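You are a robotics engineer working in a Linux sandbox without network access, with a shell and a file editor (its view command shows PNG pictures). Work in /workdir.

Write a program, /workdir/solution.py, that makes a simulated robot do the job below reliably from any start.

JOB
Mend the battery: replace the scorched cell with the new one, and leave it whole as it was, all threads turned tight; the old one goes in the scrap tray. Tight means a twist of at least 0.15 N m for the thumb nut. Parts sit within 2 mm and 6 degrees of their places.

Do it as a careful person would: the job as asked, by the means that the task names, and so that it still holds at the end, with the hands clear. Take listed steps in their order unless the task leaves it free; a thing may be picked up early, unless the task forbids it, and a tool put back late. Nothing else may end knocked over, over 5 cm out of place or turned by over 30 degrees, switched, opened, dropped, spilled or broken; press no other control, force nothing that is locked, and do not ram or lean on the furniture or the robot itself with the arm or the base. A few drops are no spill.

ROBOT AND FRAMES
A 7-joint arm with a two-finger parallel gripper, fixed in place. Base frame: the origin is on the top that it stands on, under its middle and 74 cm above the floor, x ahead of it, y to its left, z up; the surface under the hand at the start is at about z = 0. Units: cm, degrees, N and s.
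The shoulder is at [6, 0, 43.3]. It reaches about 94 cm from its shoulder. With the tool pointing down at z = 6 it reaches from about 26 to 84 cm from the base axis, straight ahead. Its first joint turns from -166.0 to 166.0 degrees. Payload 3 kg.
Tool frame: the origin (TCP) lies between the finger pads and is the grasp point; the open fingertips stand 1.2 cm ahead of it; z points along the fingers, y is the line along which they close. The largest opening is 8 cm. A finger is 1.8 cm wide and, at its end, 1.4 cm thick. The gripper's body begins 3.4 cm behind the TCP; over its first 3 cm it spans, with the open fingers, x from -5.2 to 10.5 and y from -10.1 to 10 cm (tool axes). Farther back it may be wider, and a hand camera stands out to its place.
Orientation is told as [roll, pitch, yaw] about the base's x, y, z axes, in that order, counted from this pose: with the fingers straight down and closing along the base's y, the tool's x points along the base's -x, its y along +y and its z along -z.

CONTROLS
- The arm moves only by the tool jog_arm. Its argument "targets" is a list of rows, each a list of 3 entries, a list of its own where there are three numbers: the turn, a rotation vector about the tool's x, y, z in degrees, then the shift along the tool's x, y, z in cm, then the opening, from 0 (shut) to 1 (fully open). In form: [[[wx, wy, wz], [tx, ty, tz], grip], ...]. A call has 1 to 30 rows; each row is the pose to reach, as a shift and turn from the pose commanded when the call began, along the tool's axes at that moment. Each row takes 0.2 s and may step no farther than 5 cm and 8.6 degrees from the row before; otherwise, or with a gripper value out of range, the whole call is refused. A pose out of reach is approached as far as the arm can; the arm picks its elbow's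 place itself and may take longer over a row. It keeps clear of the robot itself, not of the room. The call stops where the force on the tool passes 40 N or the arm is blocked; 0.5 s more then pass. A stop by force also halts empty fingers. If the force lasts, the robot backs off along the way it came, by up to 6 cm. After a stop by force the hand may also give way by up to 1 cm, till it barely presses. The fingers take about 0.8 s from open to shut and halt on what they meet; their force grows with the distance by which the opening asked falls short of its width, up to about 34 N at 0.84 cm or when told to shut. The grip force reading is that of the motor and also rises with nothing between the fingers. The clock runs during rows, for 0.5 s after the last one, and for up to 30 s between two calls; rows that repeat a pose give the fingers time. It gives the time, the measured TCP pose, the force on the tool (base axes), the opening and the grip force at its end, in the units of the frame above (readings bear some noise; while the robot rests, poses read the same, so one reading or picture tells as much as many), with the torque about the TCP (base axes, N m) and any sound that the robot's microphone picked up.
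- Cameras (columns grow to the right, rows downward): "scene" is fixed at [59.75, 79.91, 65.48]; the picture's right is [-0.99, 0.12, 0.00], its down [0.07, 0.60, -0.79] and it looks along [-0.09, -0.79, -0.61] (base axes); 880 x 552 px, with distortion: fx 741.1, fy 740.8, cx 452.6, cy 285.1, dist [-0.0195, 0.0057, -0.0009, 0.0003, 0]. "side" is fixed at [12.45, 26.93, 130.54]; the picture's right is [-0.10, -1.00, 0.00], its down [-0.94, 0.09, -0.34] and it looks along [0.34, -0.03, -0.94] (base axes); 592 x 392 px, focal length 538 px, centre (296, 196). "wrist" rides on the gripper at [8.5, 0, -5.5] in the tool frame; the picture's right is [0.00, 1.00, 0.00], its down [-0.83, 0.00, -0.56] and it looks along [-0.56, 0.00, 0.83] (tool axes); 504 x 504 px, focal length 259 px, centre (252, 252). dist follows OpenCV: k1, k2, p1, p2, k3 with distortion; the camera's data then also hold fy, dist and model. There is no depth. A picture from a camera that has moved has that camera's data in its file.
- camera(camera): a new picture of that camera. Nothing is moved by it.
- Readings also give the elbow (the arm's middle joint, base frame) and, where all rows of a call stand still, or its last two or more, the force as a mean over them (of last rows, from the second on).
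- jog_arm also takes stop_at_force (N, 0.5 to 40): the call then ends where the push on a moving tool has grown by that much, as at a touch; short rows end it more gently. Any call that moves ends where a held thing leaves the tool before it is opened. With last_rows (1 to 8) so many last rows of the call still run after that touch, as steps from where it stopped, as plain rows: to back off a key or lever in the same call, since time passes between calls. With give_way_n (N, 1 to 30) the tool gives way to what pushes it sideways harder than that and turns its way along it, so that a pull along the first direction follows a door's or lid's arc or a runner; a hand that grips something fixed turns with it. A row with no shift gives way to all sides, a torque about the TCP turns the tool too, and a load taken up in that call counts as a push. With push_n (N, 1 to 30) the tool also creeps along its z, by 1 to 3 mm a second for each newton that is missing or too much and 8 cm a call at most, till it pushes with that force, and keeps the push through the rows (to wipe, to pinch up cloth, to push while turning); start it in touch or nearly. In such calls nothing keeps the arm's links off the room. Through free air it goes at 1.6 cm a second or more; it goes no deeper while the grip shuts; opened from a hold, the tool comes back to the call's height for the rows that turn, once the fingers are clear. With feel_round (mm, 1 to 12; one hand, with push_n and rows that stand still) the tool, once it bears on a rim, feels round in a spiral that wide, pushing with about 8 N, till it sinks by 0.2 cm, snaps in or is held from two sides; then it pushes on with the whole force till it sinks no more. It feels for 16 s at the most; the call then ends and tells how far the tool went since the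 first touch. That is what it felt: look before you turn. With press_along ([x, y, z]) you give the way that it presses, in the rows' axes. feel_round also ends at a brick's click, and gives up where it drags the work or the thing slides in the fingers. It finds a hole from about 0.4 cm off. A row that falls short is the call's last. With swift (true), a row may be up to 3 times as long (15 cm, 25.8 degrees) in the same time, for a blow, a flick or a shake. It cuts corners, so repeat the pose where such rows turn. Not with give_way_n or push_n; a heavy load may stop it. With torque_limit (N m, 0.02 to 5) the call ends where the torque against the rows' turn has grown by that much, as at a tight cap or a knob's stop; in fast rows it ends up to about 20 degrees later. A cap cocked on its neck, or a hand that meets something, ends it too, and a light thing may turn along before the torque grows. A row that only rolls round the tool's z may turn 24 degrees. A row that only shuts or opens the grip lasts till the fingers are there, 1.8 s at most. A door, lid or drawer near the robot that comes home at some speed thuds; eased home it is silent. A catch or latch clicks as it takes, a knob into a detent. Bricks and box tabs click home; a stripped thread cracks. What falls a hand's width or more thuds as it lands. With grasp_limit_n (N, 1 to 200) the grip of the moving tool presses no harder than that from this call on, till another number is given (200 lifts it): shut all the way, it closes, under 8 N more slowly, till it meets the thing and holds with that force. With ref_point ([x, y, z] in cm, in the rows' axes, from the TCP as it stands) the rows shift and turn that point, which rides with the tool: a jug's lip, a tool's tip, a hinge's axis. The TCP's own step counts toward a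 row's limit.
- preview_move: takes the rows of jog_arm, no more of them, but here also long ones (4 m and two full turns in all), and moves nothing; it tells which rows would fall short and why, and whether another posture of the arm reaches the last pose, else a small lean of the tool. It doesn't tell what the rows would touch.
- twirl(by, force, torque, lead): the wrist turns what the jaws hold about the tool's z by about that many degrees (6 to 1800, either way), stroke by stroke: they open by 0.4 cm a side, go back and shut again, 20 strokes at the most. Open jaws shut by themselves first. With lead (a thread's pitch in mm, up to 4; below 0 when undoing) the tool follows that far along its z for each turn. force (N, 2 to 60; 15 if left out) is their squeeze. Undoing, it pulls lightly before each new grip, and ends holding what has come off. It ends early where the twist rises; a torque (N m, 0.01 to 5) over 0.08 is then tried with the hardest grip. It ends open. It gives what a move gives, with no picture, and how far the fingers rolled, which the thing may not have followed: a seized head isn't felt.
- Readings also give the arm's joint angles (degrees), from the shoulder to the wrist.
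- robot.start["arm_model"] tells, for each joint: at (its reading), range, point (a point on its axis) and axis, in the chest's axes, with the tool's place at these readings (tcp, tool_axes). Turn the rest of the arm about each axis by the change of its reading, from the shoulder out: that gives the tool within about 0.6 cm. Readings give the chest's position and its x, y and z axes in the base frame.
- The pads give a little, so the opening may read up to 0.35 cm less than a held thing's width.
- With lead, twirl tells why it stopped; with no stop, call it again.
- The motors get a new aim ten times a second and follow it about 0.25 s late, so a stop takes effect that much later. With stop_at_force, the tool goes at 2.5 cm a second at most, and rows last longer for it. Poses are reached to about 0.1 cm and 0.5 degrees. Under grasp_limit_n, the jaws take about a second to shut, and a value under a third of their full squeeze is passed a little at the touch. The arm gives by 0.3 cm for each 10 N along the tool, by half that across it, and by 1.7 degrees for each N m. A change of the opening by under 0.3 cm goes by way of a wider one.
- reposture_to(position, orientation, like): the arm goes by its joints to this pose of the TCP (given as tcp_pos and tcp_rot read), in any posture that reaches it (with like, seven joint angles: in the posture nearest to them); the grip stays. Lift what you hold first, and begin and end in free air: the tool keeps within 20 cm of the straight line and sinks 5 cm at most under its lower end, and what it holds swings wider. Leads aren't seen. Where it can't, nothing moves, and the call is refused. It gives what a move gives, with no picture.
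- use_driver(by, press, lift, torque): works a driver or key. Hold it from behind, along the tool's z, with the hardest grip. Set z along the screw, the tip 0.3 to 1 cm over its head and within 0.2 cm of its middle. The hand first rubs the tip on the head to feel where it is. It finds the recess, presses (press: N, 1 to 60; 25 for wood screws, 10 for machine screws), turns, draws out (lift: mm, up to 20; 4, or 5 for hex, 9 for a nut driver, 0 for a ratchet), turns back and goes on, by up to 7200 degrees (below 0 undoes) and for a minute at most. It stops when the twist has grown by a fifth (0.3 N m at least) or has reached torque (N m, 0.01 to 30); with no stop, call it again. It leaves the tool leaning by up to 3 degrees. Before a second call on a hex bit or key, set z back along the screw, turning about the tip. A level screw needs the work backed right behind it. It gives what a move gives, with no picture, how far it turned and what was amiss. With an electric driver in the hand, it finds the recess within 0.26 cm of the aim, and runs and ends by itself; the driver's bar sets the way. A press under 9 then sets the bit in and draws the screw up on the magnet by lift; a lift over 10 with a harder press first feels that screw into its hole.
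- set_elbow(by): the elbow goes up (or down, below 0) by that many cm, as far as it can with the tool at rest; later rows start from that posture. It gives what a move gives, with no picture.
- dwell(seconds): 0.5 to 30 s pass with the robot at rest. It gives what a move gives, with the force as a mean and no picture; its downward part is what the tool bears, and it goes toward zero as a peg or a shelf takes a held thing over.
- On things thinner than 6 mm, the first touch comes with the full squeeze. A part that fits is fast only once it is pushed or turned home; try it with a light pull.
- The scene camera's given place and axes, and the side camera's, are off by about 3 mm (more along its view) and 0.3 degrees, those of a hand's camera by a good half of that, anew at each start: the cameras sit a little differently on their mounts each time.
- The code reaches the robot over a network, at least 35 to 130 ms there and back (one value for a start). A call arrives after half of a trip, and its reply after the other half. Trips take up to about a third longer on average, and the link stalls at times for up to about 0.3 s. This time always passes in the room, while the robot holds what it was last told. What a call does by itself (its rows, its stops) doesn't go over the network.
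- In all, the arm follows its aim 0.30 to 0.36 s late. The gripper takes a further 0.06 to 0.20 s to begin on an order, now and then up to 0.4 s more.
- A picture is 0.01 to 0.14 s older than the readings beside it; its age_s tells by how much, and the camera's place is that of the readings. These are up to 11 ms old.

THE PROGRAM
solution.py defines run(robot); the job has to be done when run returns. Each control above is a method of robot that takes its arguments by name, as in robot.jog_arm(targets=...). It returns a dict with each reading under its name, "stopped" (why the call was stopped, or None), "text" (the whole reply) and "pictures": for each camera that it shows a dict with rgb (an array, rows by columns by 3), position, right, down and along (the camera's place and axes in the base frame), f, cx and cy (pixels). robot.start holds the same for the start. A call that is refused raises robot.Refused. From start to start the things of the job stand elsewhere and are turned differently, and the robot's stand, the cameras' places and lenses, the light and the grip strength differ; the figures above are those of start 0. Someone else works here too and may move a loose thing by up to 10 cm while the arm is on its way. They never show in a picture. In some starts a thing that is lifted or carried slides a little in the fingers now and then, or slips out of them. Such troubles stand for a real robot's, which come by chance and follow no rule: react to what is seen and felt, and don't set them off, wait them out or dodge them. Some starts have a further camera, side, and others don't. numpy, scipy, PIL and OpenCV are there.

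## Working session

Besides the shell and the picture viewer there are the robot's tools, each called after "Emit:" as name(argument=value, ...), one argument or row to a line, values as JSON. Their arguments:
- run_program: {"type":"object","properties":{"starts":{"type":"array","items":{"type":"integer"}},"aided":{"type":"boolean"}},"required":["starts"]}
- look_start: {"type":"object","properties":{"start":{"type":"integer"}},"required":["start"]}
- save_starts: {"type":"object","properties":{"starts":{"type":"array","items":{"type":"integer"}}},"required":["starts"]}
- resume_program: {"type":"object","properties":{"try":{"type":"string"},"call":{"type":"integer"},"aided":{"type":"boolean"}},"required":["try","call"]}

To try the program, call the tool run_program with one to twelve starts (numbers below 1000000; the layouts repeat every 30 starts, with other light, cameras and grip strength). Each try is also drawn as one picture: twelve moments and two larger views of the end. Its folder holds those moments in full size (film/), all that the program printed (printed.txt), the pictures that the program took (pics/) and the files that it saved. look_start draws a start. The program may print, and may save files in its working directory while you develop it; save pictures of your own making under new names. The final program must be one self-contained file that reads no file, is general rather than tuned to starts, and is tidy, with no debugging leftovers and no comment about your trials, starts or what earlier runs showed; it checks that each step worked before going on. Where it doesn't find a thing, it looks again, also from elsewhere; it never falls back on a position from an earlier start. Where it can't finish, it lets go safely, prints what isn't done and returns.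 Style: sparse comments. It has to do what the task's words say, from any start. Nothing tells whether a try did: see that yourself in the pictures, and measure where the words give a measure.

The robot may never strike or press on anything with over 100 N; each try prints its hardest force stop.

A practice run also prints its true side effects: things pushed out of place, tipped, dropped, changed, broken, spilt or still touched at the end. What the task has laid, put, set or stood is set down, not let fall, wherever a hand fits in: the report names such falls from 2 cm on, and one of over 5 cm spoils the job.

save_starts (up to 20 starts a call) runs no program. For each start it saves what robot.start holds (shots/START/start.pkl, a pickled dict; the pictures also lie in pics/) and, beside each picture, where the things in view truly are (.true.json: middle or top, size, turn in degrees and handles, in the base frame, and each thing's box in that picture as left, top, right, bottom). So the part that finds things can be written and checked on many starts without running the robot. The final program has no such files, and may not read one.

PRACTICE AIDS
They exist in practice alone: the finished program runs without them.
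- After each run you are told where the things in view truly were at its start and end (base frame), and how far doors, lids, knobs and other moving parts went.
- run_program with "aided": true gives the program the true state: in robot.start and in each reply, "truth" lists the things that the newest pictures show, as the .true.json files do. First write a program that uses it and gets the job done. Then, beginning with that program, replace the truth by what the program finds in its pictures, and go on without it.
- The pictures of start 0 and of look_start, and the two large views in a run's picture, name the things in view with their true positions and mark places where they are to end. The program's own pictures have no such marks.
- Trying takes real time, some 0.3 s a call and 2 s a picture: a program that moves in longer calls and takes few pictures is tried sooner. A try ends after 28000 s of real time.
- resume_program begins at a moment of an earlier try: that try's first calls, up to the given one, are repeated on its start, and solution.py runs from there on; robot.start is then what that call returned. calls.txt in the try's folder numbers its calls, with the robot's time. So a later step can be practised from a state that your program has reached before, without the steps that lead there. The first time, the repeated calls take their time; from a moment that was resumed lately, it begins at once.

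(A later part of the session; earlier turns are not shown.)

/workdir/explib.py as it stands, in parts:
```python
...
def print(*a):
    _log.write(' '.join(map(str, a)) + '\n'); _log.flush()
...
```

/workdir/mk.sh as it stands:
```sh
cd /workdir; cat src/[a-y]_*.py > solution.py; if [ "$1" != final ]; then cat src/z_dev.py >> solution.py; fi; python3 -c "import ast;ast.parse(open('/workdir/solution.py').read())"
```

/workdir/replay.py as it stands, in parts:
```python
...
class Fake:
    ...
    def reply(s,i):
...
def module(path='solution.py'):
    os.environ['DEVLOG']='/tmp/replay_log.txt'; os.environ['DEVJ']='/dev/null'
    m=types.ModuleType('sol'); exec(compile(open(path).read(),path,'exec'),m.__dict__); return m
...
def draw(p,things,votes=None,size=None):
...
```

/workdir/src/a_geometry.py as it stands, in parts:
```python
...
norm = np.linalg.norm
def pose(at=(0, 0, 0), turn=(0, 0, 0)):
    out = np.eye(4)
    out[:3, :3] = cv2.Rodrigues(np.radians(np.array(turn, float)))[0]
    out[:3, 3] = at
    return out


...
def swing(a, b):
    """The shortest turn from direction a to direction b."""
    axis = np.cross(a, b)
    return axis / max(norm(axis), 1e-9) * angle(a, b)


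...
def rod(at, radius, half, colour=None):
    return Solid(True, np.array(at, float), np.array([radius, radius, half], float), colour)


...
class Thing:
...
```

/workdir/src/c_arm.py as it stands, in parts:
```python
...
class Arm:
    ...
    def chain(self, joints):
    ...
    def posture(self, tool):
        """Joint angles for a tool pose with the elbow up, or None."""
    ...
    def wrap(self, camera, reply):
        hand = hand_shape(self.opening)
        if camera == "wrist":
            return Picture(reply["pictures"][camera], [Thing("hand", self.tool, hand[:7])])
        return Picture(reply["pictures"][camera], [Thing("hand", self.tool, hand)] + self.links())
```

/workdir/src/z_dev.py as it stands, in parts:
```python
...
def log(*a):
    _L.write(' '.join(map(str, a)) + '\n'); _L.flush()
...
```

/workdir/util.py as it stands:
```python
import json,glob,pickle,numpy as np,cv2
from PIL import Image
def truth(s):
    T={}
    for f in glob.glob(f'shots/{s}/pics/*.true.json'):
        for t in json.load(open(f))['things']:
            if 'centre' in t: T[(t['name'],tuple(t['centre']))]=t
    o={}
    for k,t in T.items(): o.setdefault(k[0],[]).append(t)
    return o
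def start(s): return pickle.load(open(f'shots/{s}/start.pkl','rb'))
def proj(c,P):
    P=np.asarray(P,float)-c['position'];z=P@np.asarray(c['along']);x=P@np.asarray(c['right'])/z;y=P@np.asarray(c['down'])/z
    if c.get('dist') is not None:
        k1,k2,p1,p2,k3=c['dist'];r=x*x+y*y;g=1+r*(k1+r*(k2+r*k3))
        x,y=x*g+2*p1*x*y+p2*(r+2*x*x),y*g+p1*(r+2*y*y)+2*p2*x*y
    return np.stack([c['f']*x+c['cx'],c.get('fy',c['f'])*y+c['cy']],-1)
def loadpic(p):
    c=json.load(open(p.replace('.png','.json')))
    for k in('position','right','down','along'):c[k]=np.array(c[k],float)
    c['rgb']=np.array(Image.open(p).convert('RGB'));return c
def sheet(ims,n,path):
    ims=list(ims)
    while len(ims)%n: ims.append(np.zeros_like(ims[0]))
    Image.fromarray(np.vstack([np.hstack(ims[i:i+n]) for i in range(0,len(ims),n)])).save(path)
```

View /workdir/view/a.png

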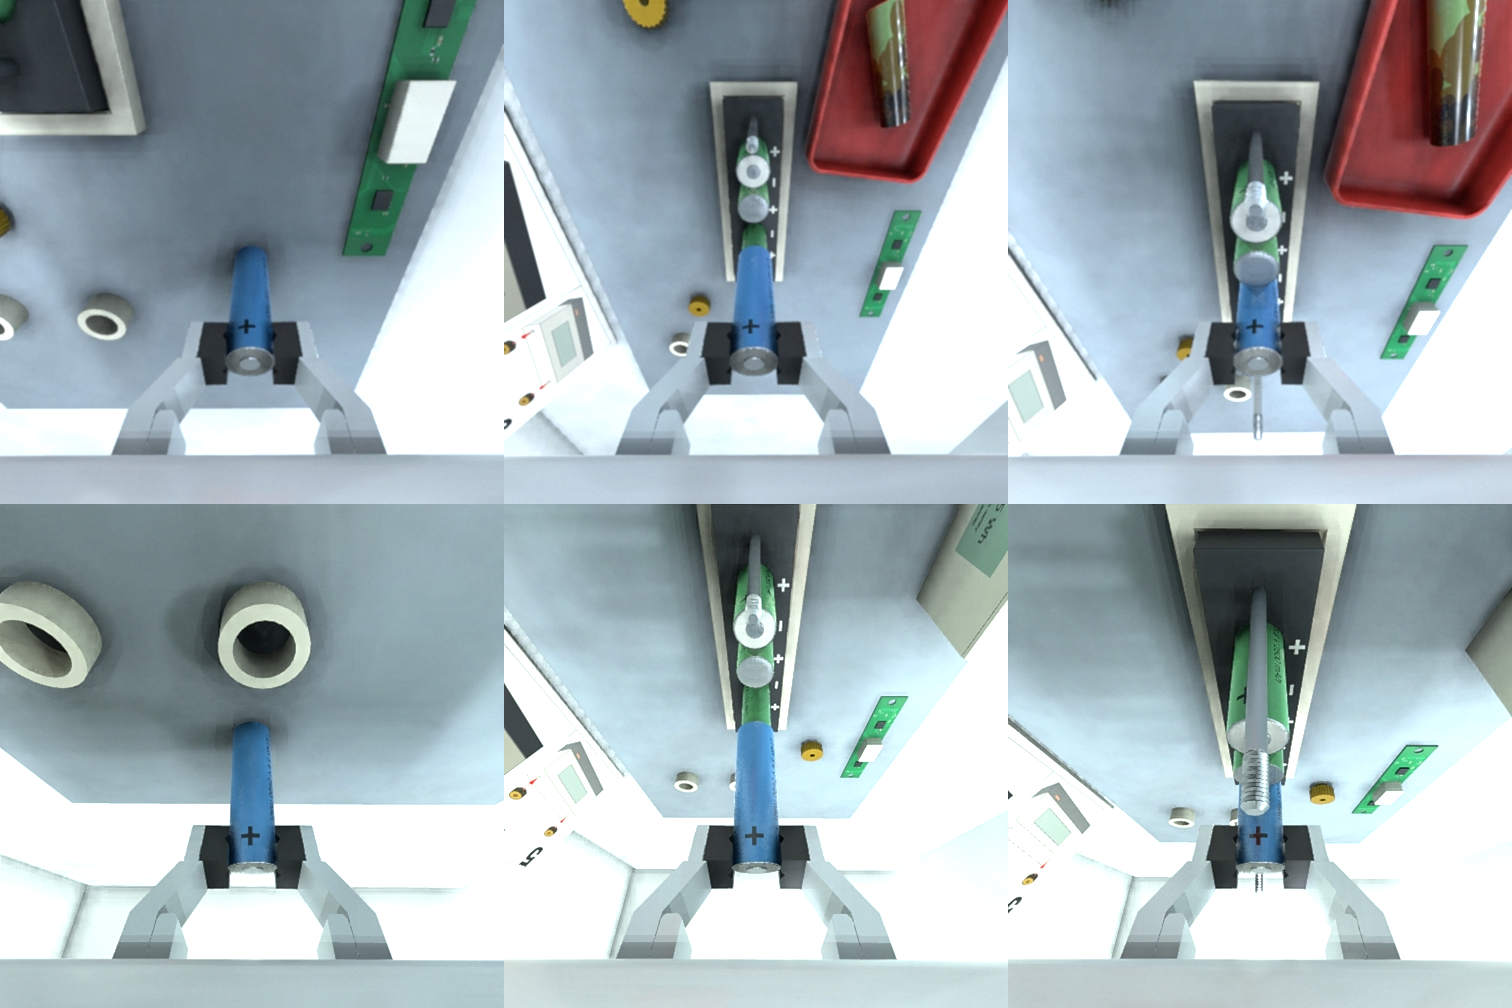

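```bash
cd /workdir && cat > held.py <<'E'
import json,sys,numpy as np
from scipy.spatial.transform import Rotation as R
np.set_printoptions(precision=2,suppress=True,linewidth=200)
for f in sys.argv[1:]:
    print('==',f); st=None; last=None
    for i,l in enumerate(open(f+'/replies.txt')):
        n,k,d=json.loads(l)
        if 'tcp_pos' in d: st=d
        if 'heard' in d: print(i,'heard',d['heard'])
        if st['gripper_force']<10 or st['opening']<0.3: last=None; continue
        if n=='camera' and k['camera']=='wrist' and 'truth' in d:
            t=d['truth']; t=t['things'] if isinstance(t,dict) else t
            M=R.from_euler('xyz',st['tcp_rot'],degrees=True).as_matrix()@np.diag([-1,1,-1])
            c=[(np.linalg.norm(np.array(q['centre'])-st['tcp_pos']),q) for q in t if 'centre' in q and q['name']!='battery cell']
            if not c: continue
            dd,q=min(c,key=lambda a:a[0])
            if dd>5: continue
            v=np.r_[M.T@(np.array(q['centre'])-st['tcp_pos']),st['opening']]
            if last is None or abs(v-last).max()>0.13: print(i,'grip ' if last is None else '  SLID',q['name'],v,'tilt',q['tilt'],st['tcp_rot'],'gf',st['gripper_force']); last=v
E
python3 held.py runs/012_start*; grep -h "tighten twirl" runs/012_start{1,5,8}/log.txt | cut -c1-250
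```

```text
== runs/012_start1
52 grip  thumb nut [0.03 0.03 0.84 2.15] tilt 0 [-0.2, 0.0, -105.2] gf 28.7
84 grip  thumb nut [-0.01  0.01  0.69  2.11] tilt 0 [0.5, -0.4, -104.8] gf 29.2
113 grip  pack cover [-0.05 -0.01  2.3   3.74] tilt 0 [0.3, -0.1, 45.2] gf 43.5
136 grip  contact plate [ 0.01 -0.01  0.86  1.5 ] tilt 0 [0.4, 0.0, -44.9] gf 43.2
160 grip  cell holder [-0.03  0.03  1.79  1.73] tilt 0 [0.2, -0.2, 45.0] gf 44.2
165   SLID scorched cell [0.05 0.06 2.99 1.73] tilt 52 [0.0, 51.8, 14.7] gf 43.8
194 grip  new cell [-0.02 -0.02  2.89  1.68] tilt 0 [0.3, 0.2, 44.6] gf 44.2
229   SLID cell holder [-0.03 -0.06  1.68  1.68] tilt 0 [0.4, -1.1, 45.1] gf 44.3
253 grip  contact plate [ 0.15 -0.04  0.9   1.5 ] tilt 0 [0.0, -0.2, 45.1] gf 44.3
290 grip  pack cover [-0.1   0.01  2.25  3.73] tilt 0 [-0.1, 0.1, 45.2] gf 44.0
296   SLID contact plate [-0.09 -0.13  2.09  3.73] tilt 0 [0.3, -0.3, 45.3] gf 44.0
306   SLID contact plate [-0.1  -0.11  0.36  3.73] tilt 0 [0.0, 0.1, 45.2] gf 44.0
326 grip  thumb nut [0.07 0.01 0.65 2.15] tilt 0 [0.0, -0.4, 45.2] gf 43.9
370 grip  thumb nut [-0.   -0.    0.79  2.12] tilt 0 [0.3, 0.3, 45.3] gf 44.1
== runs/012_start2
54 grip  thumb nut [ 0.08 -0.05  0.83  2.17] tilt 0 [-0.4, 0.6, -115.2] gf 33.1
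57 heard thud
== runs/012_start3
58 grip  thumb nut [ 0.01 -0.02  0.65  2.18] tilt 0 [0.3, 0.3, -114.8] gf 25.0
86 grip  thumb nut [-0.03 -0.03  0.86  2.16] tilt 0 [0.8, -0.2, -115.0] gf 27.0
115 grip  pack cover [ 0.09 -0.04  2.27  3.73] tilt 0 [0.0, 0.0, -44.5] gf 42.3
143 grip  contact plate [0.01 0.01 0.91 1.52] tilt 0 [-0.2, -0.3, 44.8] gf 41.7
166 grip  cell holder [0.14 0.11 1.71 1.7 ] tilt 0 [0.0, -0.1, 45.0] gf 41.7
170   SLID scorched cell [0.16 0.07 2.95 1.7 ] tilt 52 [0.1, 51.8, 67.8] gf 42.1
198 grip  new cell [0.08 0.05 2.91 1.71] tilt 0 [0.0, -0.3, 45.0] gf 41.8
236   SLID new cell [ 0.31 -0.    2.98  1.71] tilt 0 [0.3, -3.8, 45.1] gf 42.5
== runs/012_start5
52 grip  thumb nut [-0.01  0.    0.75  2.14] tilt 0 [0.2, -0.3, -105.2] gf 29.2
83 grip  thumb nut [-0.06 -0.04  0.7   2.17] tilt 1 [0.5, -0.3, -105.3] gf 29.6
116 grip  pack cover [0.05 0.02 2.35 3.75] tilt 0 [0.1, 0.1, 45.1] gf 34.1
143 grip  contact plate [ 0.03 -0.06  0.95  1.51] tilt 0 [0.0, -0.4, -45.5] gf 33.9
167 grip  cell holder [0.07 0.1  1.72 1.71] tilt 0 [-0.2, 0.0, 44.9] gf 34.2
172   SLID scorched cell [0.07 0.03 2.96 1.71] tilt 6 [-0.2, 6.4, 44.8] gf 34.1
202 grip  new cell [0.62 0.03 2.81 1.72] tilt 0 [-0.4, -10.1, 44.9] gf 34.1
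276   SLID cell holder [0.34 0.08 1.65 1.72] tilt 0 [-0.5, -12.3, 44.8] gf 34.0
300 grip  contact plate [0.02 0.02 0.83 1.5 ] tilt 0 [0.0, -0.1, -135.4] gf 34.2
336 grip  pack cover [ 0.04 -0.05  2.28  3.72] tilt 0 [0.3, 0.0, 44.7] gf 34.7
343   SLID contact plate [ 0.06 -0.01  1.92  3.72] tilt 0 [0.3, 0.0, 44.2] gf 34.4
353   SLID contact plate [-0.01 -0.02  0.31  3.72] tilt 0 [0.2, 0.0, 44.3] gf 34.4
373 grip  thumb nut [ 0.14 -0.03  0.73  2.16] tilt 0 [-0.1, -0.2, 45.3] gf 33.5
412 grip  thumb nut [0.23 0.01 0.74 2.15] tilt 0 [-0.2, 0.1, 45.1] gf 33.9
== runs/012_start6
54 grip  thumb nut [-0.01 -0.02  0.76  2.16] tilt 0 [-0.1, 0.2, -105.8] gf 26.5
82 grip  thumb nut [0.07 0.   0.77 2.15] tilt 0 [0.4, 0.1, -115.9] gf 26.3
112 grip  pack cover [-0.03  0.01  2.23  3.73] tilt 0 [0.3, 0.1, 45.1] gf 39.0
136 grip  contact plate [ 0.07 -0.    0.99  1.5 ] tilt 0 [-0.2, 0.3, -45.0] gf 39.1
162 grip  cell holder [0.07 0.13 1.79 1.71] tilt 0 [0.1, 0.2, 45.1] gf 38.7
167   SLID scorched cell [ 0.09 -0.    3.    1.71] tilt 60 [0.1, 60.1, 137.8] gf 39.1
195 grip  new cell [ 0.07 -0.06  2.85  1.71] tilt 0 [0.2, 0.1, 75.2] gf 38.7
245   SLID new cell [0.32 0.01 2.82 1.71] tilt 3 [0.1, -3.0, 45.6] gf 39.1
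== runs/012_start7
53 grip  thumb nut [-0.01  0.02  0.8   2.19] tilt 1 [0.5, -0.1, -105.7] gf 26.8
== runs/012_start8
54 grip  thumb nut [0.03 0.03 0.75 2.17] tilt 0 [0.3, 0.0, -115.7] gf 31.9
85 grip  thumb nut [-0.07  0.    0.93  2.17] tilt 0 [-0.1, 0.2, -115.4] gf 31.7
113 grip  pack cover [-0.05  0.06  2.35  3.73] tilt 0 [-0.1, 0.2, 45.0] gf 32.1
136 grip  contact plate [-0.11 -0.    0.93  1.52] tilt 0 [0.0, -0.1, -44.8] gf 32.4
163 grip  cell holder [-0.04 -0.07  1.76  1.73] tilt 0 [0.3, 0.1, 45.2] gf 31.7
169   SLID scorched cell [-0.04 -0.1   2.99  1.77] tilt 52 [0.4, 52.1, -104.5] gf 32.1
195 grip  new cell [ 0.08 -0.07  2.91  1.69] tilt 1 [-0.1, -0.1, 45.3] gf 32.0
228   SLID cell holder [ 0.19 -0.01  1.66  1.69] tilt 0 [0.2, -2.1, 45.3] gf 32.3
252 grip  contact plate [ 0.08 -0.04  0.91  1.5 ] tilt 0 [0.3, -0.1, -134.3] gf 31.9
292 grip  pack cover [ 0.02 -0.02  2.28  3.71] tilt 0 [0.0, 0.3, 44.8] gf 31.9
296   SLID contact plate [-0.05  0.01  2.11  3.71] tilt 0 [0.6, 0.3, 45.2] gf 32.3
303   SLID contact plate [0.04 0.12 0.35 3.71] tilt 0 [0.6, 0.3, 45.2] gf 32.1
322 grip  thumb nut [-0.05  0.04  0.65  2.15] tilt 0 [-0.4, -0.3, 0.1] gf 32.1
355 grip  thumb nut [-0.01 -0.05  0.71  2.16] tilt 0 [-0.3, -0.1, 45.0] gf 31.8
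== runs/012_start9
57 grip  thumb nut [0.09 0.01 0.74 2.19] tilt 0 [0.1, 0.1, -94.7] gf 28.2
85 grip  thumb nut [0.04 0.01 0.77 2.19] tilt 0 [0.6, -0.9, -105.0] gf 28.6
117 grip  pack cover [-0.01 -0.03  2.31  3.71] tilt 0 [0.3, 0.0, 45.6] gf 42.7
141 grip  contact plate [0.03 0.06 0.86 1.52] tilt 0 [0.3, -0.4, 45.6] gf 42.8
168 grip  cell holder [ 0.03 -0.11  1.71  1.69] tilt 0 [0.0, 0.2, 45.2] gf 42.7
173   SLID scorched cell [ 0.03 -0.03  3.    1.69] tilt 6 [-0.1, 6.7, 46.2] gf 42.4
204 grip  new cell [ 1.08 -0.03  2.68  1.7 ] tilt 1 [-0.2, -20.2, 45.1] gf 43.1
241   SLID new cell [1.22 0.01 2.7  1.7 ] tilt 10 [-0.2, -33.3, 45.6] gf 43.1
345 refit/tighten twirl t 880.2 [44.74, 10.06, 11.85] [0.5, 1.3, -134.7] op 3.45 Fz 0.5 j5 [51.2, 9.7] fingers rolled: 1080.0|strokes: 7
346 refit/tighten twirl t 943.1 [44.72, 10.1, 11.61] [0.9, 1.1, -135.0] op 3.45 Fz 0.4 j5 [52.7, 9.7] fingers rolled: 900.0|strokes: 6
347 refit/tighten twirl t 977.7 [44.67, 10.11, 11.59] [-0.4, -1.8, 17.1] op 3.45 Fz 0.4 j5 [-1.8, 2.7] fingers rolled: 204.0|strokes: 4|stopped: the twist at the wrist rose to the torque asked for
394 refit/tighten twirl t 1099.8 [53.44, 18.85, 12.07] [0.2, 0.2, -115.6] op 3.43 Fz -0.2 j5 [35.6, 21.9] fingers rolled: 1060.0|strokes: 7
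395 refit/tighten twirl t 1164.4 [53.56, 18.85, 11.74] [0.1, 0.2, -116.3] op 3.43 Fz 0.7 j5 [37.1, 22.2] fingers rolled: 900.0|strokes: 6
396 refit/tighten twirl t 1200.0 [53.51, 18.79, 11.68] [0.4, -0.8, 63.3] op 3.34 Fz 0.7 j5 [-14.5, 17.5] fingers rolled: 230.0|strokes: 4|stopped: the twist at the wrist rose to the torque asked for
386 refit/tighten twirl t 920.1 [51.79, 17.21, 12.0] [1.0, 0.4, -125.7] op 3.45 Fz -0.9 j5 [37.6, 18.7] fingers rolled: 1070.0|strokes: 7
387 refit/tighten twirl t 983.4 [51.76, 17.16, 11.77] [0.8, 0.1, -126.0] op 3.45 Fz 0.8 j5 [37.9, 19.1] fingers rolled: 900.0|strokes: 6
388 refit/tighten twirl t 1018.4 [51.83, 17.13, 11.72] [-0.2, -0.9, 13.3] op 3.46 Fz -0.1 j5 [-3.0, 13.9] fingers rolled: 203.0|strokes: 4|stopped: the twist at the wrist rose to the torque asked for
456 refit/tighten twirl t 1162.5 [60.57, 25.88, 11.96] [0.4, -0.3, -105.8] op 3.44 Fz -0.6 j5 [25.8, 30.6] fingers rolled: 1050.0|strokes: 7
457 refit/tighten twirl t 1225.4 [60.63, 25.93, 11.76] [-0.2, -0.6, -106.1] op 3.44 Fz -0.2 j5 [25.1, 31.4] fingers rolled: 900.0|strokes: 6
458 refit/tighten twirl t 1260.6 [60.54, 25.92, 11.79] [-0.1, 0.3, 71.9] op 3.43 Fz 0.9 j5 [-19.2, 29.6] fingers rolled: 228.0|strokes: 4|stopped: the twist at the wrist rose to the torque asked for
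334 refit/tighten twirl t 896.0 [55.23, 13.54, 11.99] [0.5, 0.9, -124.8] op 3.41 Fz 0.2 j5 [38.0, 21.2] fingers rolled: 1070.0|strokes: 7
335 refit/tighten twirl t 958.1 [55.35, 13.44, 11.82] [0.2, 0.6, -124.8] op 3.41 Fz -0.6 j5 [36.9, 21.6] fingers rolled: 900.0|strokes: 6
336 refit/tighten twirl t 992.8 [55.44, 13.57, 11.81] [0.0, -1.0, 6.3] op 3.41 Fz -0.2 j5 [-0.3, 16.2] fingers rolled: 202.0|strokes: 4|stopped: the twist at the wrist rose to the torque asked for
393 refit/tighten twirl t 1129.0 [64.13, 22.36, 11.97] [0.8, 0.3, -114.9] op 3.45 Fz 0.1 j5 [27.8, 32.3] fingers rolled: 1060.0|strokes: 7
394 refit/tighten twirl t 1192.4 [64.17, 22.37, 11.8] [0.1, 0.4, -115.0] op 3.43 Fz -0.4 j5 [27.9, 33.0] fingers rolled: 900.0|strokes: 6
395 refit/tighten twirl t 1227.1 [64.1, 22.4, 11.78] [0.0, -0.5, 16.2] op 3.43 Fz 0.5 j5 [-4.6, 29.4] fingers rolled: 202.0|strokes: 4|stopped: the twist at the wrist rose to the torque asked for
```

```bash
cd /workdir && for s in 1 5 8; do echo == $s; grep -E "insert/creep|refit/pick/jaws" runs/012_start$s/log.txt | sed -E 's/jog_a t [0-9.]+//; s/j5 \[[^]]*\]//; s/: the force on.*//; s/refit\///' | cut -c1-130; done
```

```text
== 1
193 pick/jaws  [52.89, 30.5, 7.59] [0.3, 0.2, 44.6] op 1.68 Fz -0.3  
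201 insert/creep  [49.03, 14.43, 10.65] [0.3, 0.0, 45.2] op 1.68 Fz -0.5  
204 insert/creep  [49.18, 14.52, 9.95] [0.5, -1.2, 45.1] op 1.68 Fz 0.5  stopped in row 7
205 insert/creep  [49.15, 14.52, 9.94] [0.4, -1.2, 45.1] op 1.68 Fz 0.4  stopped in row 5
206 insert/creep  [49.13, 14.54, 10.56] [0.5, -1.2, 45.1] op 1.68 Fz 0.3  
211 insert/creep  [49.19, 14.52, 9.96] [0.8, -1.6, 45.6] op 1.68 Fz -0.1  stopped in row 6
212 insert/creep  [49.2, 14.52, 9.96] [0.5, -1.2, 45.1] op 1.68 Fz 1.4  stopped in row 5
213 insert/creep  [49.19, 14.54, 10.48] [0.4, -1.2, 45.1] op 1.68 Fz -0.6  
216 insert/creep  [49.27, 14.61, 9.96] [0.4, -1.2, 45.1] op 1.68 Fz 1.1  stopped in row 7
217 insert/creep  [49.28, 14.61, 9.96] [0.4, -1.2, 45.1] op 1.68 Fz 1.3  stopped in row 5
218 insert/creep  [49.18, 14.62, 10.48] [0.4, -1.2, 45.1] op 1.68 Fz -0.3  
225 insert/creep  [49.06, 14.39, 9.85] [0.1, -0.8, 45.2] op 1.68 Fz -0.9  stopped in row 8
226 insert/creep  [49.01, 14.44, 9.45] [0.5, -1.1, 45.2] op 1.68 Fz -0.7  
227 insert/creep  [49.0, 14.48, 8.38] [0.4, -0.9, 45.1] op 1.68 Fz 1.8  
228 insert/creep  [49.02, 14.49, 7.98] [0.4, -1.1, 45.1] op 1.68 Fz 0.4  stopped in row 6
249 pick/jaws  [65.47, 34.95, 2.91] [-0.1, 0.1, -45.0] op 1.5 Fz -0.2  
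263 insert/creep  [49.21, 14.55, 12.16] [0.0, 0.3, 45.3] op 1.5 Fz 1.0  
264 insert/creep  [49.2, 14.58, 10.24] [0.0, 0.3, 45.3] op 1.5 Fz -0.7  
265 insert/creep  [49.25, 14.62, 9.82] [0.0, 0.2, 45.3] op 1.5 Fz 1.6  stopped in row 6
286 pick/jaws  [40.96, 25.47, 6.96] [0.0, 0.1, 45.2] op 3.73 Fz -0.4  
295 insert/creep  [49.04, 14.51, 11.09] [0.3, -0.3, 45.3] op 3.73 Fz -0.9  
303 insert/creep  [49.07, 14.5, 10.06] [0.0, 0.1, 45.2] op 3.73 Fz -1.6  
304 insert/creep  [49.04, 14.5, 9.81] [0.0, 0.1, 45.2] op 3.73 Fz 0.0  
305 insert/creep  [49.05, 14.51, 9.36] [0.0, 0.1, 45.2] op 3.73 Fz 0.2  stopped in row 6
325 pick/jaws  [47.05, -0.26, 2.75] [0.0, -0.4, 45.2] op 2.15 Fz 0.2  
337 insert/creep  [44.83, 10.19, 12.47] [0.2, -1.3, 45.1] op 2.15 Fz 0.7  stopped in row 7
338 insert/creep  [44.82, 10.21, 12.48] [0.2, -1.3, 45.1] op 2.15 Fz 0.1  stopped in row 4
339 insert/creep  [44.83, 10.2, 13.08] [0.2, -1.3, 45.1] op 2.15 Fz -0.1  
342 insert/creep  [44.79, 10.22, 12.41] [-0.5, -1.3, 45.1] op 2.15 Fz -0.7  stopped in row 7
343 insert/creep  [44.78, 10.2, 12.11] [0.1, -1.3, 45.1] op 2.15 Fz 0.2  stopped in row 5
369 pick/jaws  [61.9, 18.7, 2.89] [0.3, 0.3, 45.3] op 2.12 Fz 0.0  
382 insert/creep  [53.57, 18.86, 12.64] [0.5, -0.3, 44.7] op 2.12 Fz 0.0  stopped in row 7
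383 insert/creep  [53.57, 18.85, 12.63] [0.1, -0.6, 45.2] op 2.12 Fz 0.9  stopped in row 5
384 insert/creep  [53.56, 18.97, 13.27] [0.1, -0.6, 45.2] op 2.12 Fz -0.5  
391 insert/creep  [53.51, 18.87, 12.25] [0.2, -0.4, 44.7] op 2.12 Fz 2.5  
392 insert/creep  [53.51, 18.87, 12.25] [0.2, -0.4, 44.7] op 2.12 Fz 0.8  stopped in row 3
== 5
201 pick/jaws  [74.89, 39.78, 7.58] [-0.4, -10.1, 44.9] op 1.72 Fz -0.1  
214 insert/creep  [56.13, 21.49, 10.71] [-0.7, -10.3, 44.9] op 1.72 Fz 0.2  
219 insert/creep  [56.37, 21.74, 9.98] [-0.4, -10.7, 44.9] op 1.72 Fz 0.6  stopped in row 6
220 insert/creep  [56.38, 21.74, 9.98] [-0.4, -10.7, 44.9] op 1.72 Fz 0.4  stopped in row 4
221 insert/creep  [56.35, 21.66, 10.5] [-0.3, -10.7, 44.8] op 1.72 Fz -0.6  
224 insert/creep  [56.38, 21.8, 9.98] [-0.4, -10.7, 44.9] op 1.72 Fz 0.4  stopped in row 7
225 insert/creep  [56.4, 21.8, 9.98] [-0.2, -10.6, 45.2] op 1.72 Fz 1.7  stopped in row 5
226 insert/creep  [56.3, 21.8, 10.48] [-0.1, -10.6, 45.2] op 1.72 Fz -0.2  
233 insert/creep  [56.49, 21.93, 10.0] [-0.6, -10.7, 45.3] op 1.72 Fz 0.0  stopped in row 6
234 insert/creep  [56.51, 21.95, 10.0] [-0.2, -10.4, 44.7] op 1.72 Fz 0.7  stopped in row 5
235 insert/creep  [56.59, 21.88, 10.54] [-0.2, -10.3, 44.7] op 1.72 Fz -0.4  
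240 insert/creep  [56.27, 21.81, 10.0] [-0.6, -10.7, 44.8] op 1.72 Fz 0.9  stopped in row 5
241 insert/creep  [56.32, 21.78, 9.99] [-0.5, -10.8, 44.8] op 1.72 Fz 0.6  stopped in row 4
242 insert/creep  [56.28, 21.7, 10.41] [-0.4, -10.8, 44.8] op 1.72 Fz -1.5  
248 insert/creep  [56.39, 21.91, 9.97] [-0.1, -11.2, 45.3] op 1.72 Fz 0.5  stopped in row 6
249 insert/creep  [56.37, 21.92, 9.96] [-0.5, -11.1, 44.9] op 1.72 Fz 1.4  stopped in row 6
250 insert/creep  [56.35, 21.93, 10.54] [-0.4, -10.4, 44.9] op 1.72 Fz -0.7  
256 insert/creep  [56.53, 21.79, 9.98] [-0.1, -10.8, 44.8] op 1.72 Fz 1.2  stopped in row 5
257 insert/creep  [56.52, 21.79, 9.98] [-0.1, -10.8, 44.8] op 1.72 Fz -0.1  stopped in row 6
258 insert/creep  [56.54, 21.79, 10.51] [-0.1, -10.8, 44.8] op 1.72 Fz -0.9  
266 insert/creep  [56.67, 22.05, 9.99] [-0.2, -11.0, 45.2] op 1.72 Fz -0.3  stopped in row 4
267 insert/creep  [56.65, 21.99, 10.01] [-0.1, -11.2, 45.2] op 1.72 Fz 0.3  stopped in row 6
268 insert/creep  [56.61, 22.04, 10.43] [-0.4, -10.8, 44.8] op 1.72 Fz -0.3  
273 insert/creep  [56.18, 21.69, 9.38] [-0.6, -12.3, 44.8] op 1.72 Fz -1.3  
274 insert/creep  [56.24, 21.72, 8.23] [-0.6, -12.3, 44.8] op 1.72 Fz -0.2  
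275 insert/creep  [56.23, 21.64, 7.98] [-0.5, -12.3, 44.8] op 1.72 Fz 1.3  stopped in row 6
296 pick/jaws  [68.88, 25.89, 2.89] [0.1, -0.1, 134.6] op 1.5 Fz -0.6  
308 insert/creep  [56.19, 21.69, 12.24] [0.4, 0.0, -135.5] op 1.5 Fz -0.4  
309 insert/creep  [56.21, 21.61, 10.17] [0.4, 0.0, -135.4] op 1.5 Fz -0.2  
310 insert/creep  [56.2, 21.63, 9.8] [0.3, 0.0, -135.5] op 1.5 Fz 0.5  stopped in row 6
332 pick/jaws  [54.73, 37.25, 6.91] [0.3, 0.0, 44.7] op 3.72 Fz -0.4  
342 insert/creep  [56.24, 21.64, 10.92] [0.3, 0.0, 44.2] op 3.72 Fz -0.7  
350 insert/creep  [56.23, 21.69, 10.03] [0.3, 0.0, 44.2] op 3.72 Fz -1.5  
351 insert/creep  [56.23, 21.7, 9.78] [0.3, 0.0, 44.2] op 3.72 Fz -1.0  
352 insert/creep  [56.18, 21.71, 9.31] [0.2, 0.0, 44.3] op 3.72 Fz 0.0  stopped in row 7
372 pick/jaws  [52.07, 8.92, 2.83] [-0.1, -0.2, 45.3] op 2.16 Fz 0.5  
383 insert/creep  [51.84, 17.32, 12.2] [-0.1, -0.9, 45.3] op 2.16 Fz 1.2  
384 insert/creep  [51.84, 17.32, 12.2] [-0.1, -0.9, 45.3] op 2.16 Fz 1.2  stopped in row 4
411 pick/jaws  [60.67, 34.56, 2.84] [-0.2, 0.1, 45.1] op 2.15 Fz 0.0  
428 insert/creep  [60.87, 26.08, 12.66] [0.0, -1.4, 44.9] op 2.15 Fz 0.3  stopped in row 7
429 insert/creep  [60.85, 26.09, 12.66] [0.0, -0.8, 44.8] op 2.15 Fz 1.1  stopped in row 4
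430 insert/creep  [60.81, 26.07, 13.18] [0.0, -0.8, 44.8] op 2.15 Fz -0.1  
438 insert/creep  [60.77, 26.08, 12.6] [0.0, -0.7, 44.8] op 2.15 Fz 1.3  stopped in row 7
439 insert/creep  [60.76, 26.1, 12.61] [-0.1, -1.4, 44.8] op 2.15 Fz 0.7  stopped in row 5
440 insert/creep  [60.77, 26.23, 13.15] [-0.1, -1.4, 44.8] op 2.15 Fz -0.8  
443 insert/creep  [60.95, 26.27, 12.64] [0.0, -0.7, 44.8] op 2.15 Fz 0.0  stopped in row 7
444 insert/creep  [60.94, 26.2, 12.65] [0.0, -0.7, 44.8] op 2.15 Fz 0.4  stopped in row 5
445 insert/creep  [60.9, 26.17, 13.18] [0.0, -0.7, 44.8] op 2.15 Fz 0.3  
453 insert/creep  [60.72, 26.04, 12.21] [-0.1, -0.7, 44.9] op 2.15 Fz 1.2  
454 insert/creep  [60.73, 26.03, 12.21] [-0.1, -0.6, 44.9] op 2.15 Fz 0.9  stopped in row 3
== 8
194 pick/jaws  [53.1, 7.6, 7.61] [-0.1, -0.1, 45.3] op 1.69 Fz 0.2  
202 insert/creep  [59.78, 18.06, 10.71] [-0.1, -0.1, 45.4] op 1.69 Fz -0.7  
205 insert/creep  [59.84, 18.18, 9.98] [0.3, -1.4, 45.3] op 1.69 Fz 0.9  stopped in row 8
206 insert/creep  [59.85, 18.18, 9.98] [0.3, -1.4, 45.3] op 1.69 Fz 0.5  stopped in row 5
207 insert/creep  [59.85, 18.2, 10.52] [0.3, -1.4, 45.3] op 1.69 Fz -0.3  
212 insert/creep  [59.85, 18.16, 9.98] [0.3, -1.4, 45.3] op 1.69 Fz 1.2  stopped in row 7
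213 insert/creep  [59.86, 18.16, 9.97] [0.3, -1.4, 45.3] op 1.69 Fz 0.3  stopped in row 5
214 insert/creep  [59.84, 18.18, 10.55] [0.3, -1.4, 45.3] op 1.69 Fz -0.4  
218 insert/creep  [60.02, 18.35, 10.0] [0.0, -1.0, 45.3] op 1.69 Fz 0.3  stopped in row 7
219 insert/creep  [60.01, 18.35, 10.0] [0.0, -1.0, 45.3] op 1.69 Fz 0.6  stopped in row 5
220 insert/creep  [59.95, 18.35, 10.43] [0.3, -1.4, 45.3] op 1.69 Fz -0.4  
224 insert/creep  [59.69, 18.05, 9.87] [0.2, -2.0, 45.3] op 1.69 Fz -1.6  stopped in row 7
225 insert/creep  [59.76, 18.12, 9.45] [0.2, -2.0, 45.3] op 1.69 Fz -0.6  
226 insert/creep  [59.75, 18.02, 8.39] [0.2, -2.1, 45.3] op 1.69 Fz 0.0  
227 insert/creep  [59.79, 18.09, 7.97] [0.2, -2.1, 45.3] op 1.69 Fz -0.2  stopped in row 5
248 pick/jaws  [45.84, 14.89, 2.98] [0.2, 0.1, 135.3] op 1.5 Fz 0.6  
261 insert/creep  [59.64, 18.02, 12.19] [0.2, 1.1, -134.7] op 1.5 Fz -0.6  
262 insert/creep  [59.61, 17.99, 10.22] [0.2, 1.1, -134.7] op 1.5 Fz 0.2  
263 insert/creep  [59.63, 17.98, 9.91] [0.2, 0.7, -134.7] op 1.5 Fz 1.2  stopped in row 7
288 pick/jaws  [58.23, 33.57, 6.95] [0.1, 0.3, 44.8] op 3.71 Fz -0.1  
295 insert/creep  [59.7, 18.05, 11.11] [0.6, 0.3, 45.2] op 3.71 Fz -0.9  
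300 insert/creep  [59.76, 18.04, 9.95] [0.6, 0.3, 45.2] op 3.71 Fz -1.5  
301 insert/creep  [59.78, 18.05, 9.74] [0.6, 0.3, 45.2] op 3.71 Fz -0.3  
302 insert/creep  [59.82, 18.04, 9.35] [0.6, 0.3, 45.2] op 3.71 Fz -0.1  stopped in row 7
321 pick/jaws  [49.05, 20.06, 2.75] [-0.4, -0.3, 0.1] op 2.15 Fz -0.3  
332 insert/creep  [55.32, 13.66, 12.12] [-0.6, -1.3, 45.5] op 2.15 Fz 0.1  stopped in row 9
354 pick/jaws  [63.96, 30.83, 2.81] [-0.3, -0.1, 45.0] op 2.16 Fz -0.1  
370 insert/creep  [64.17, 22.48, 12.61] [0.1, -0.8, 45.5] op 2.16 Fz 0.6  stopped in row 6
371 insert/creep  [64.19, 22.48, 12.61] [0.1, -0.8, 45.5] op 2.16 Fz 0.1  stopped in row 5
372 insert/creep  [64.15, 22.46, 13.09] [0.1, -0.8, 45.5] op 2.16 Fz -0.4  
375 insert/creep  [64.14, 22.55, 12.59] [-0.6, -0.7, 45.0] op 2.16 Fz 0.5  stopped in row 5
376 insert/creep  [64.15, 22.54, 12.59] [-0.6, -0.7, 45.0] op 2.16 Fz 2.1  stopped in row 6
377 insert/creep  [64.1, 22.52, 13.09] [-0.6, -0.7, 45.0] op 2.16 Fz -0.2  
385 insert/creep  [64.19, 22.57, 12.58] [-0.3, -1.1, 45.0] op 2.16 Fz 0.0  stopped in row 7
386 insert/creep  [64.22, 22.59, 12.58] [-0.6, -0.7, 45.0] op 2.16 Fz 0.6  stopped in row 5
387 insert/creep  [64.17, 22.57, 13.1] [-0.6, -0.7, 45.0] op 2.16 Fz -0.9  
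390 insert/creep  [64.02, 22.4, 12.18] [-0.5, -1.1, 45.5] op 2.16 Fz 1.8  
391 insert/creep  [64.02, 22.39, 12.18] [-0.5, -1.1, 45.5] op 2.16 Fz 1.2  stopped in row 4
```

```bash
cd /workdir && sed -n '215,222p;426,430p' runs/012_start5/calls.txt | cut -c1-150; awk '/^405 /{f=1} /^430 /{f=0} f' runs/012_start5/log.txt | cut -c1-190
cat > solution.py <<'E'
import numpy as np
from scipy.spatial.transform import Rotation as R
def run(robot):
    s=robot.start
    M=R.from_euler('xyz',s['tcp_rot'],degrees=True).as_matrix()@np.diag([-1,1,-1])
    print(s['time'],s['tcp_pos'],s['tcp_rot'])
    o=robot.jog_arm(targets=[[[0,0,0],[0,0,0],0]]*2,push_n=6,feel_round=4,press_along=(M.T@[0,0,-1]).tolist())
    print(o['text'])
    o=robot.camera(camera='wrist')
    t=o['truth']; t=t['things'] if isinstance(t,dict) else t
    print([(q['name'],q['centre'],q['tilt']) for q in t if q['name'] in('new cell','thumb nut')])
E
```

```text
215 642.2 s camera
216 643.8 s jog_arm
217 644.9 s jog_arm
218 646.0 s jog_arm
219 647.6 s jog_arm
220 649.1 s jog_arm
221 650.2 s jog_arm
222 650.2 s camera
426 1061.8 s jog_arm
427 1062.9 s jog_arm
428 1064.8 s jog_arm
429 1066.2 s jog_arm
430 1067.3 s jog_arm
405 refit/pick/reach_for/settle/move jog_a t 1038.2 [60.64, 34.45, 2.85] [-0.2, 0.1, 44.6] op 3.64 Fz -0.4 j5 [-11.5, 27.9] 
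406 refit/pick/reach_for/settle jog_a t 1039.3 [60.64, 34.46, 2.86] [-0.2, 0.1, 44.6] op 3.64 Fz 0.3 j5 [-11.5, 27.9] 
407 refit/pick/reach_for/settle jog_a t 1040.4 [60.52, 34.46, 2.84] [-0.2, 0.1, 44.6] op 3.64 Fz -1.0 j5 [-11.5, 27.8] 
408 refit/pick/reach_for/settle jog_a t 1041.5 [60.52, 34.45, 2.85] [0.1, -0.3, 45.1] op 3.64 Fz -0.1 j5 [-11.6, 27.3] 
409 refit/pick/reach_for/settle jog_a t 1042.6 [60.52, 34.45, 2.85] [0.1, -0.3, 45.1] op 3.64 Fz 0.2 j5 [-11.5, 27.3] 
410 refit/pick/reach_for/settle jog_a t 1043.7 [60.68, 34.56, 2.85] [-0.2, 0.1, 45.1] op 3.64 Fz 0.4 j5 [-11.7, 28.0] 
411 refit/pick/jaws jog_a t 1044.7 [60.67, 34.56, 2.84] [-0.2, 0.1, 45.1] op 2.15 Fz 0.0 j5 [-11.7, 28.0] 
412 refit/pick/take/check_load/look wrist
   . refine nut [60.53 34.41  2.21] yaw -164.8 up [0.01 0.01 1.  ] d [-0.06 -0.07  0.1 ] q 0.96
   . refine nut [60.54 34.42  2.21] yaw -164.8 up [0.01 0.01 1.  ] d [-0.08 -0.1   0.1 ] q 0.95
   # check_load nut [60.53 34.41  2.21] yaw -164.8 up [0.01 0.01 1.  ] in hand [ 0.2  -0.01  0.63] [-0.2   0.77  0.  ] cpu 0.2
413 refit/move jog_a t 1046.4 [60.64, 34.54, 4.21] [-0.2, 0.1, 45.1] op 2.15 Fz -0.5 j5 [-11.6, 28.7] 
414 refit/insert/travel/move jog_a t 1048.8 [60.75, 34.52, 14.59] [0.2, 0.3, 45.1] op 2.15 Fz 0.1 j5 [-9.8, 36.4] 
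415 refit/insert/travel/move jog_a t 1050.9 [60.87, 26.08, 14.57] [-0.2, 0.4, 44.8] op 2.15 Fz 0.0 j5 [-9.9, 31.6] 
416 refit/insert/check_load/look wrist
   TRUTH thumb nut [60.7, 26.0, 13.8] yaw 38.0 tilt 0
   . refine nut [60.66 25.88 14.  ] yaw -165.1 up [0.02 0.02 1.  ] d [-0.07 -0.05  0.05] q 0.93
   . refine nut [60.65 25.87 14.01] yaw -165.1 up [0.02 0.02 1.  ] d [-0.08 -0.06  0.06] q 0.93
   # check_load nut [60.72 25.95 13.89] yaw -165.1 up [0.01 0.01 1.  ] in hand [0.19 0.01 0.68] [-0.17  0.61  0.  ] cpu 0.2
417 refit/insert/settle/move jog_a t 1052.6 [60.87, 26.18, 13.19] [-0.3, -0.3, 44.8] op 2.15 Fz -0.8 j5 [-10.2, 29.4] 
418 refit/insert/settle jog_a t 1053.7 [60.87, 26.18, 13.2] [-0.3, -0.3, 44.8] op 2.15 Fz -0.8 j5 [-10.2, 29.4] 
419 refit/insert/settle jog_a t 1054.7 [60.88, 26.07, 13.18] [0.0, -0.7, 44.8] op 2.15 Fz -0.4 j5 [-9.9, 28.8] 
420 refit/insert/settle jog_a t 1055.8 [60.76, 26.07, 13.19] [0.0, -0.7, 44.8] op 2.15 Fz -0.8 j5 [-9.9, 28.8] 
421 refit/insert/check_load/look wrist
   TRUTH thumb nut [60.6, 26.0, 12.5] yaw 38.0 tilt 1
   . refine nut [60.53 25.84 12.63] yaw -165.1 up [0.02 0.01 1.  ] d [-0.03 -0.04  0.01] q 0.90
   . refine nut [60.53 25.84 12.63] yaw -165.1 up [0.02 0.01 1.  ] d [ 0.   -0.01  0.02] q 0.91
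   # check_load nut [60.59 25.91 12.52] yaw -165.1 up [0.01 0.   1.  ] in hand [0.24 0.01 0.67] [-0.15  1.    0.  ] cpu 0.2
422 refit/insert/settle/move jog_a t 1057.5 [60.78, 26.06, 12.87] [0.0, -0.7, 44.8] op 2.15 Fz 0.1 j5 [-10.0, 28.5] 
423 refit/insert/settle jog_a t 1058.6 [60.77, 26.06, 12.87] [0.0, -0.7, 44.8] op 2.15 Fz 0.1 j5 [-10.0, 28.5] 
424 refit/insert/settle jog_a t 1059.7 [60.76, 26.18, 12.85] [-0.3, -1.0, 44.8] op 2.15 Fz 0.1 j5 [-10.3, 27.9] 
425 refit/insert/settle jog_a t 1060.8 [60.79, 26.17, 12.95] [-0.3, -1.0, 44.8] op 2.15 Fz -0.1 j5 [-10.3, 28.0] 
426 refit/insert/settle jog_a t 1061.8 [60.79, 26.17, 12.95] [-0.3, -1.0, 44.8] op 2.15 Fz 0.8 j5 [-10.3, 28.0] 
427 refit/insert/settle jog_a t 1062.9 [60.79, 26.17, 12.95] [-0.3, -1.0, 44.8] op 2.15 Fz -0.6 j5 [-10.3, 28.0] 
428 refit/insert/creep jog_a t 1064.8 [60.87, 26.08, 12.66] [0.0, -1.4, 44.9] op 2.15 Fz 0.3 j5 [-10.0, 27.4] stopped in row 7: the force on the tool changed by as much as was asked; the com
429 refit/insert/creep jog_a t 1066.2 [60.85, 26.09, 12.66] [0.0, -0.8, 44.8] op 2.15 Fz 1.1 j5 [-10.1, 28.3] stopped in row 4: the force on the tool changed by as much as was asked; the com
```

Emit:
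resume_program(
  try="012_start5",
  call=219,
  aided=true,
)

```text
start 5: the program ran to its end; ended at 654 s after 2 calls; force stops 0; side effects: pack new is still touched; picture: runs/013_start5/film.png
truly, at the start (base frame, cm): new cell middle [74.8, 39.8, 4.7], turned -11.0 degrees; pack cover middle [56.2, 21.6, 7.0], turned -135.0 degrees; thumb nut middle [60.6, 26.0, 11.0], turned -135.0 degrees; thumb nut middle [51.8, 17.2, 11.0], turned -135.0 degrees; pack scrap top [44.5, 2.8, 1.8], turned -135.0 degrees; cell holder middle [56.2, 21.6, 6.3], turned -135.0 degrees; grey work board middle [56.2, 21.6, 1.4], turned -135.0 degrees; scrap tray middle [44.5, 2.8, 2.7], turned -135.0 degrees; leaflet middle [76.0, 1.8, 13.3], turned -135.0 degrees
truly, at the end (base frame, cm): battery cell middle [59.2, 24.6, 5.1], turned -135.0 degrees; battery cell middle [57.7, 23.1, 5.1], turned -132.0 degrees; new cell middle [56.1, 21.5, 5.1], turned -11.0 degrees; battery cell middle [54.6, 20.0, 5.1], turned -135.0 degrees; battery cell middle [53.1, 18.5, 5.1], turned -135.0 degrees; contact plate middle [68.9, 25.9, 2.1], turned 135.0 degrees; pack cover middle [54.7, 37.2, 4.6], turned -135.0 degrees; thumb nut middle [60.5, 34.5, 2.1], turned 39.0 degrees; thumb nut middle [52.0, 8.9, 2.1], turned 40.0 degrees; scorched cell middle [44.6, 2.6, 2.7], turned -14.0 degrees; pack scrap top [44.5, 2.8, 1.8], turned -135.0 degrees; cell holder middle [56.2, 21.6, 6.3], turned -135.0 degrees; grey work board middle [56.2, 21.6, 1.4], turned -135.0 degrees; scrap tray middle [44.5, 2.8, 2.7], turned -135.0 degrees; leaflet middle [76.0, 1.8, 13.3], turned -135.0 degrees
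647.6 [56.37, 21.73, 9.97] [-0.4, -10.7, 44.9]
time: 654.4
tcp_pos: [56.2, 21.49, 8.0]
tcp_rot: [0.0, -10.1, 44.9]
contact_force: [0.3, -1.1, 0.3]
mean force: [-0.89, 0.31, 3.77]
wrist_torque: [-0.03, 0.01, 0.01]
opening: 1.71
gripper_force: 34.5
joint angles: [13.1, 39.4, 7.7, 128.6, -7.0, 3.2, -19.4]
elbow: [31.65, 7.11, 62.4]
joints allow a turn about the tool's z of: [190.0, -230.0]
the tool went since the first touch: [-0.19, -0.26, -1.98]
chest position: [-0.0, -0.0, 43.31]
chest axes: [[1.0, 0.0, 0.0], [0.0, 1.0, 0.0], [0.0, 0.0, 1.0]]
stopped in row 2: it sank and bears again, or is held from two sides; the commanded pose is now the measured one
[('new cell', [56.1, 21.5, 5.1], 1), ('thumb nut', [60.5, 34.5, 2.1], 0), ('thumb nut', [52.0, 8.9, 2.1], 0)]
```

Emit:
resume_program(
  try="012_start5",
  call=443,
  aided=true,
)

```text
start 5: the program ran to its end; ended at 1100 s after 2 calls; force stops 0; side effects: pack nut0 is still touched; picture: runs/014_start5/film.png
truly, at the start (base frame, cm): new cell middle [74.8, 39.8, 4.7], turned -11.0 degrees; pack cover middle [56.2, 21.6, 7.0], turned -135.0 degrees; thumb nut middle [60.6, 26.0, 11.0], turned -135.0 degrees; thumb nut middle [51.8, 17.2, 11.0], turned -135.0 degrees; pack scrap top [44.5, 2.8, 1.8], turned -135.0 degrees; cell holder middle [56.2, 21.6, 6.3], turned -135.0 degrees; grey work board middle [56.2, 21.6, 1.4], turned -135.0 degrees; scrap tray middle [44.5, 2.8, 2.7], turned -135.0 degrees; leaflet middle [76.0, 1.8, 13.3], turned -135.0 degrees
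truly, at the end (base frame, cm): contact plate middle [56.7, 21.4, 9.2], turned -135.0 degrees; pack cover middle [56.5, 21.4, 7.3], turned -136.0 degrees; thumb nut middle [61.2, 25.7, 11.6], turned 32.0 degrees; thumb nut middle [52.4, 17.0, 11.4], turned -1.0 degrees; scorched cell middle [44.6, 2.6, 2.7], turned -14.0 degrees; pack scrap top [44.5, 2.8, 1.8], turned -135.0 degrees; cell holder middle [56.5, 21.5, 6.6], turned -135.0 degrees; grey work board middle [56.2, 21.6, 1.4], turned -135.0 degrees; leaflet middle [76.0, 1.8, 13.3], turned -135.0 degrees; scrap tray middle [44.5, 2.8, 2.7], turned -135.0 degrees
1082.7 [60.96, 26.26, 12.62] [0.0, -0.7, 44.8]
time: 1100.0
tcp_pos: [61.39, 25.85, 12.32]
tcp_rot: [1.0, -0.2, 45.6]
contact_force: [-5.4, 0.3, 5.7]
mean force: [-1.06, 0.02, 5.64]
wrist_torque: [0.26, 0.2, 0.0]
opening: 2.17
gripper_force: 34.5
joint angles: [15.6, 39.9, 9.0, 111.2, -9.6, 29.8, -14.7]
elbow: [31.31, 8.2, 62.02]
joints allow a turn about the tool's z of: [170.0, -220.0]
the tool went since the first touch: [0.4, -0.41, -0.32]
chest position: [-0.0, -0.0, 43.31]
chest axes: [[1.0, 0.0, 0.0001], [0.0, 1.0, 0.0001], [-0.0001, -0.0001, 1.0]]
[('new cell', [56.5, 21.5, 5.3], 4), ('thumb nut', [61.2, 25.7, 11.6], 4), ('thumb nut', [52.4, 17.0, 11.4], 4)]
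```

```bash
cd /workdir && bash mk.sh && cat > t5.py <<'E'
from replay import *
import re
ims=[]
m=module()
for f,pat in (('012_start6','scrap/set_down/look scene'),('012_start8','scrap/set_down/look scene'),('012_start1','scrap/set_down/look scene'),('012_start5','remove/unscrew/reach_for/look scene')):
    L=open(f'runs/{f}/log.txt').read()
    k=int(re.findall(r'^(\d+) '+pat,L,re.M)[-1])
    r=Fake('runs/'+f); arm=m.Arm(r)
    j=k
    while 'tcp_pos' not in r.R[j][2]: j-=1
    arm.state=r.R[j][2]; p=arm.wrap('scene',r.reply(k))
    print(arm.joints,arm.posture(arm.tool))
    points,axes,tool=arm.chain(arm.joints)
    shoulder, elbow, wrist, hand = points[[1, 3, 5, 6]]
    fore=axes[4]; side=-axes[5]
    spans=[(wrist-42*fore,wrist-20*fore,6.5),(wrist-18*fore+7*side,wrist+9*side,4),(wrist-5*side,wrist+12.5*side,5),(hand-15*tool[:3,2],hand,5)]
    T=[m.Thing("x", m.pose((a + b) / 2, m.swing(m.Z, b - a)), [m.rod((0, 0, 0), radius, m.norm(b - a) / 2)]) for a, b, radius in spans]
    ims.append(draw(p,T+p.screens[:1]))
print(points,tool[:3,3])
sheet(ims,2,'view/a.png')
E
python3 t5.py
```

```text
[ 53.1  32.1 -18.5 136.9 -91.3  49.2 -13.9] [ 50.2   31.48 -15.69 137.06 -92.15  50.59 -13.91]
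[-40.8  27.9  19.1 140.7  67.7  47.   18.8] [-32.12  26.92  10.8  140.38  70.79  50.38  17.46]
[ -3.7  31.2   3.1 129.1 -14.1  71.3  -4. ] [  1.58  31.1   -1.87 129.4  -11.58  70.6   -6.02]
[ 12.8  36.9  12.2 113.1 -14.3  31.7 -10. ] [ 25.35  36.02  -0.03 113.43  -0.16  30.84 -19.43]
[[ 6.    0.   43.31]
 [ 6.    0.   43.31]
 [24.51  4.21 68.58]
 [30.41  7.33 63.74]
 [53.61 20.96 35.13]
 [53.61 20.96 35.13]
 [60.79 25.95 24.39]] [60.76 25.91 14.39]
```

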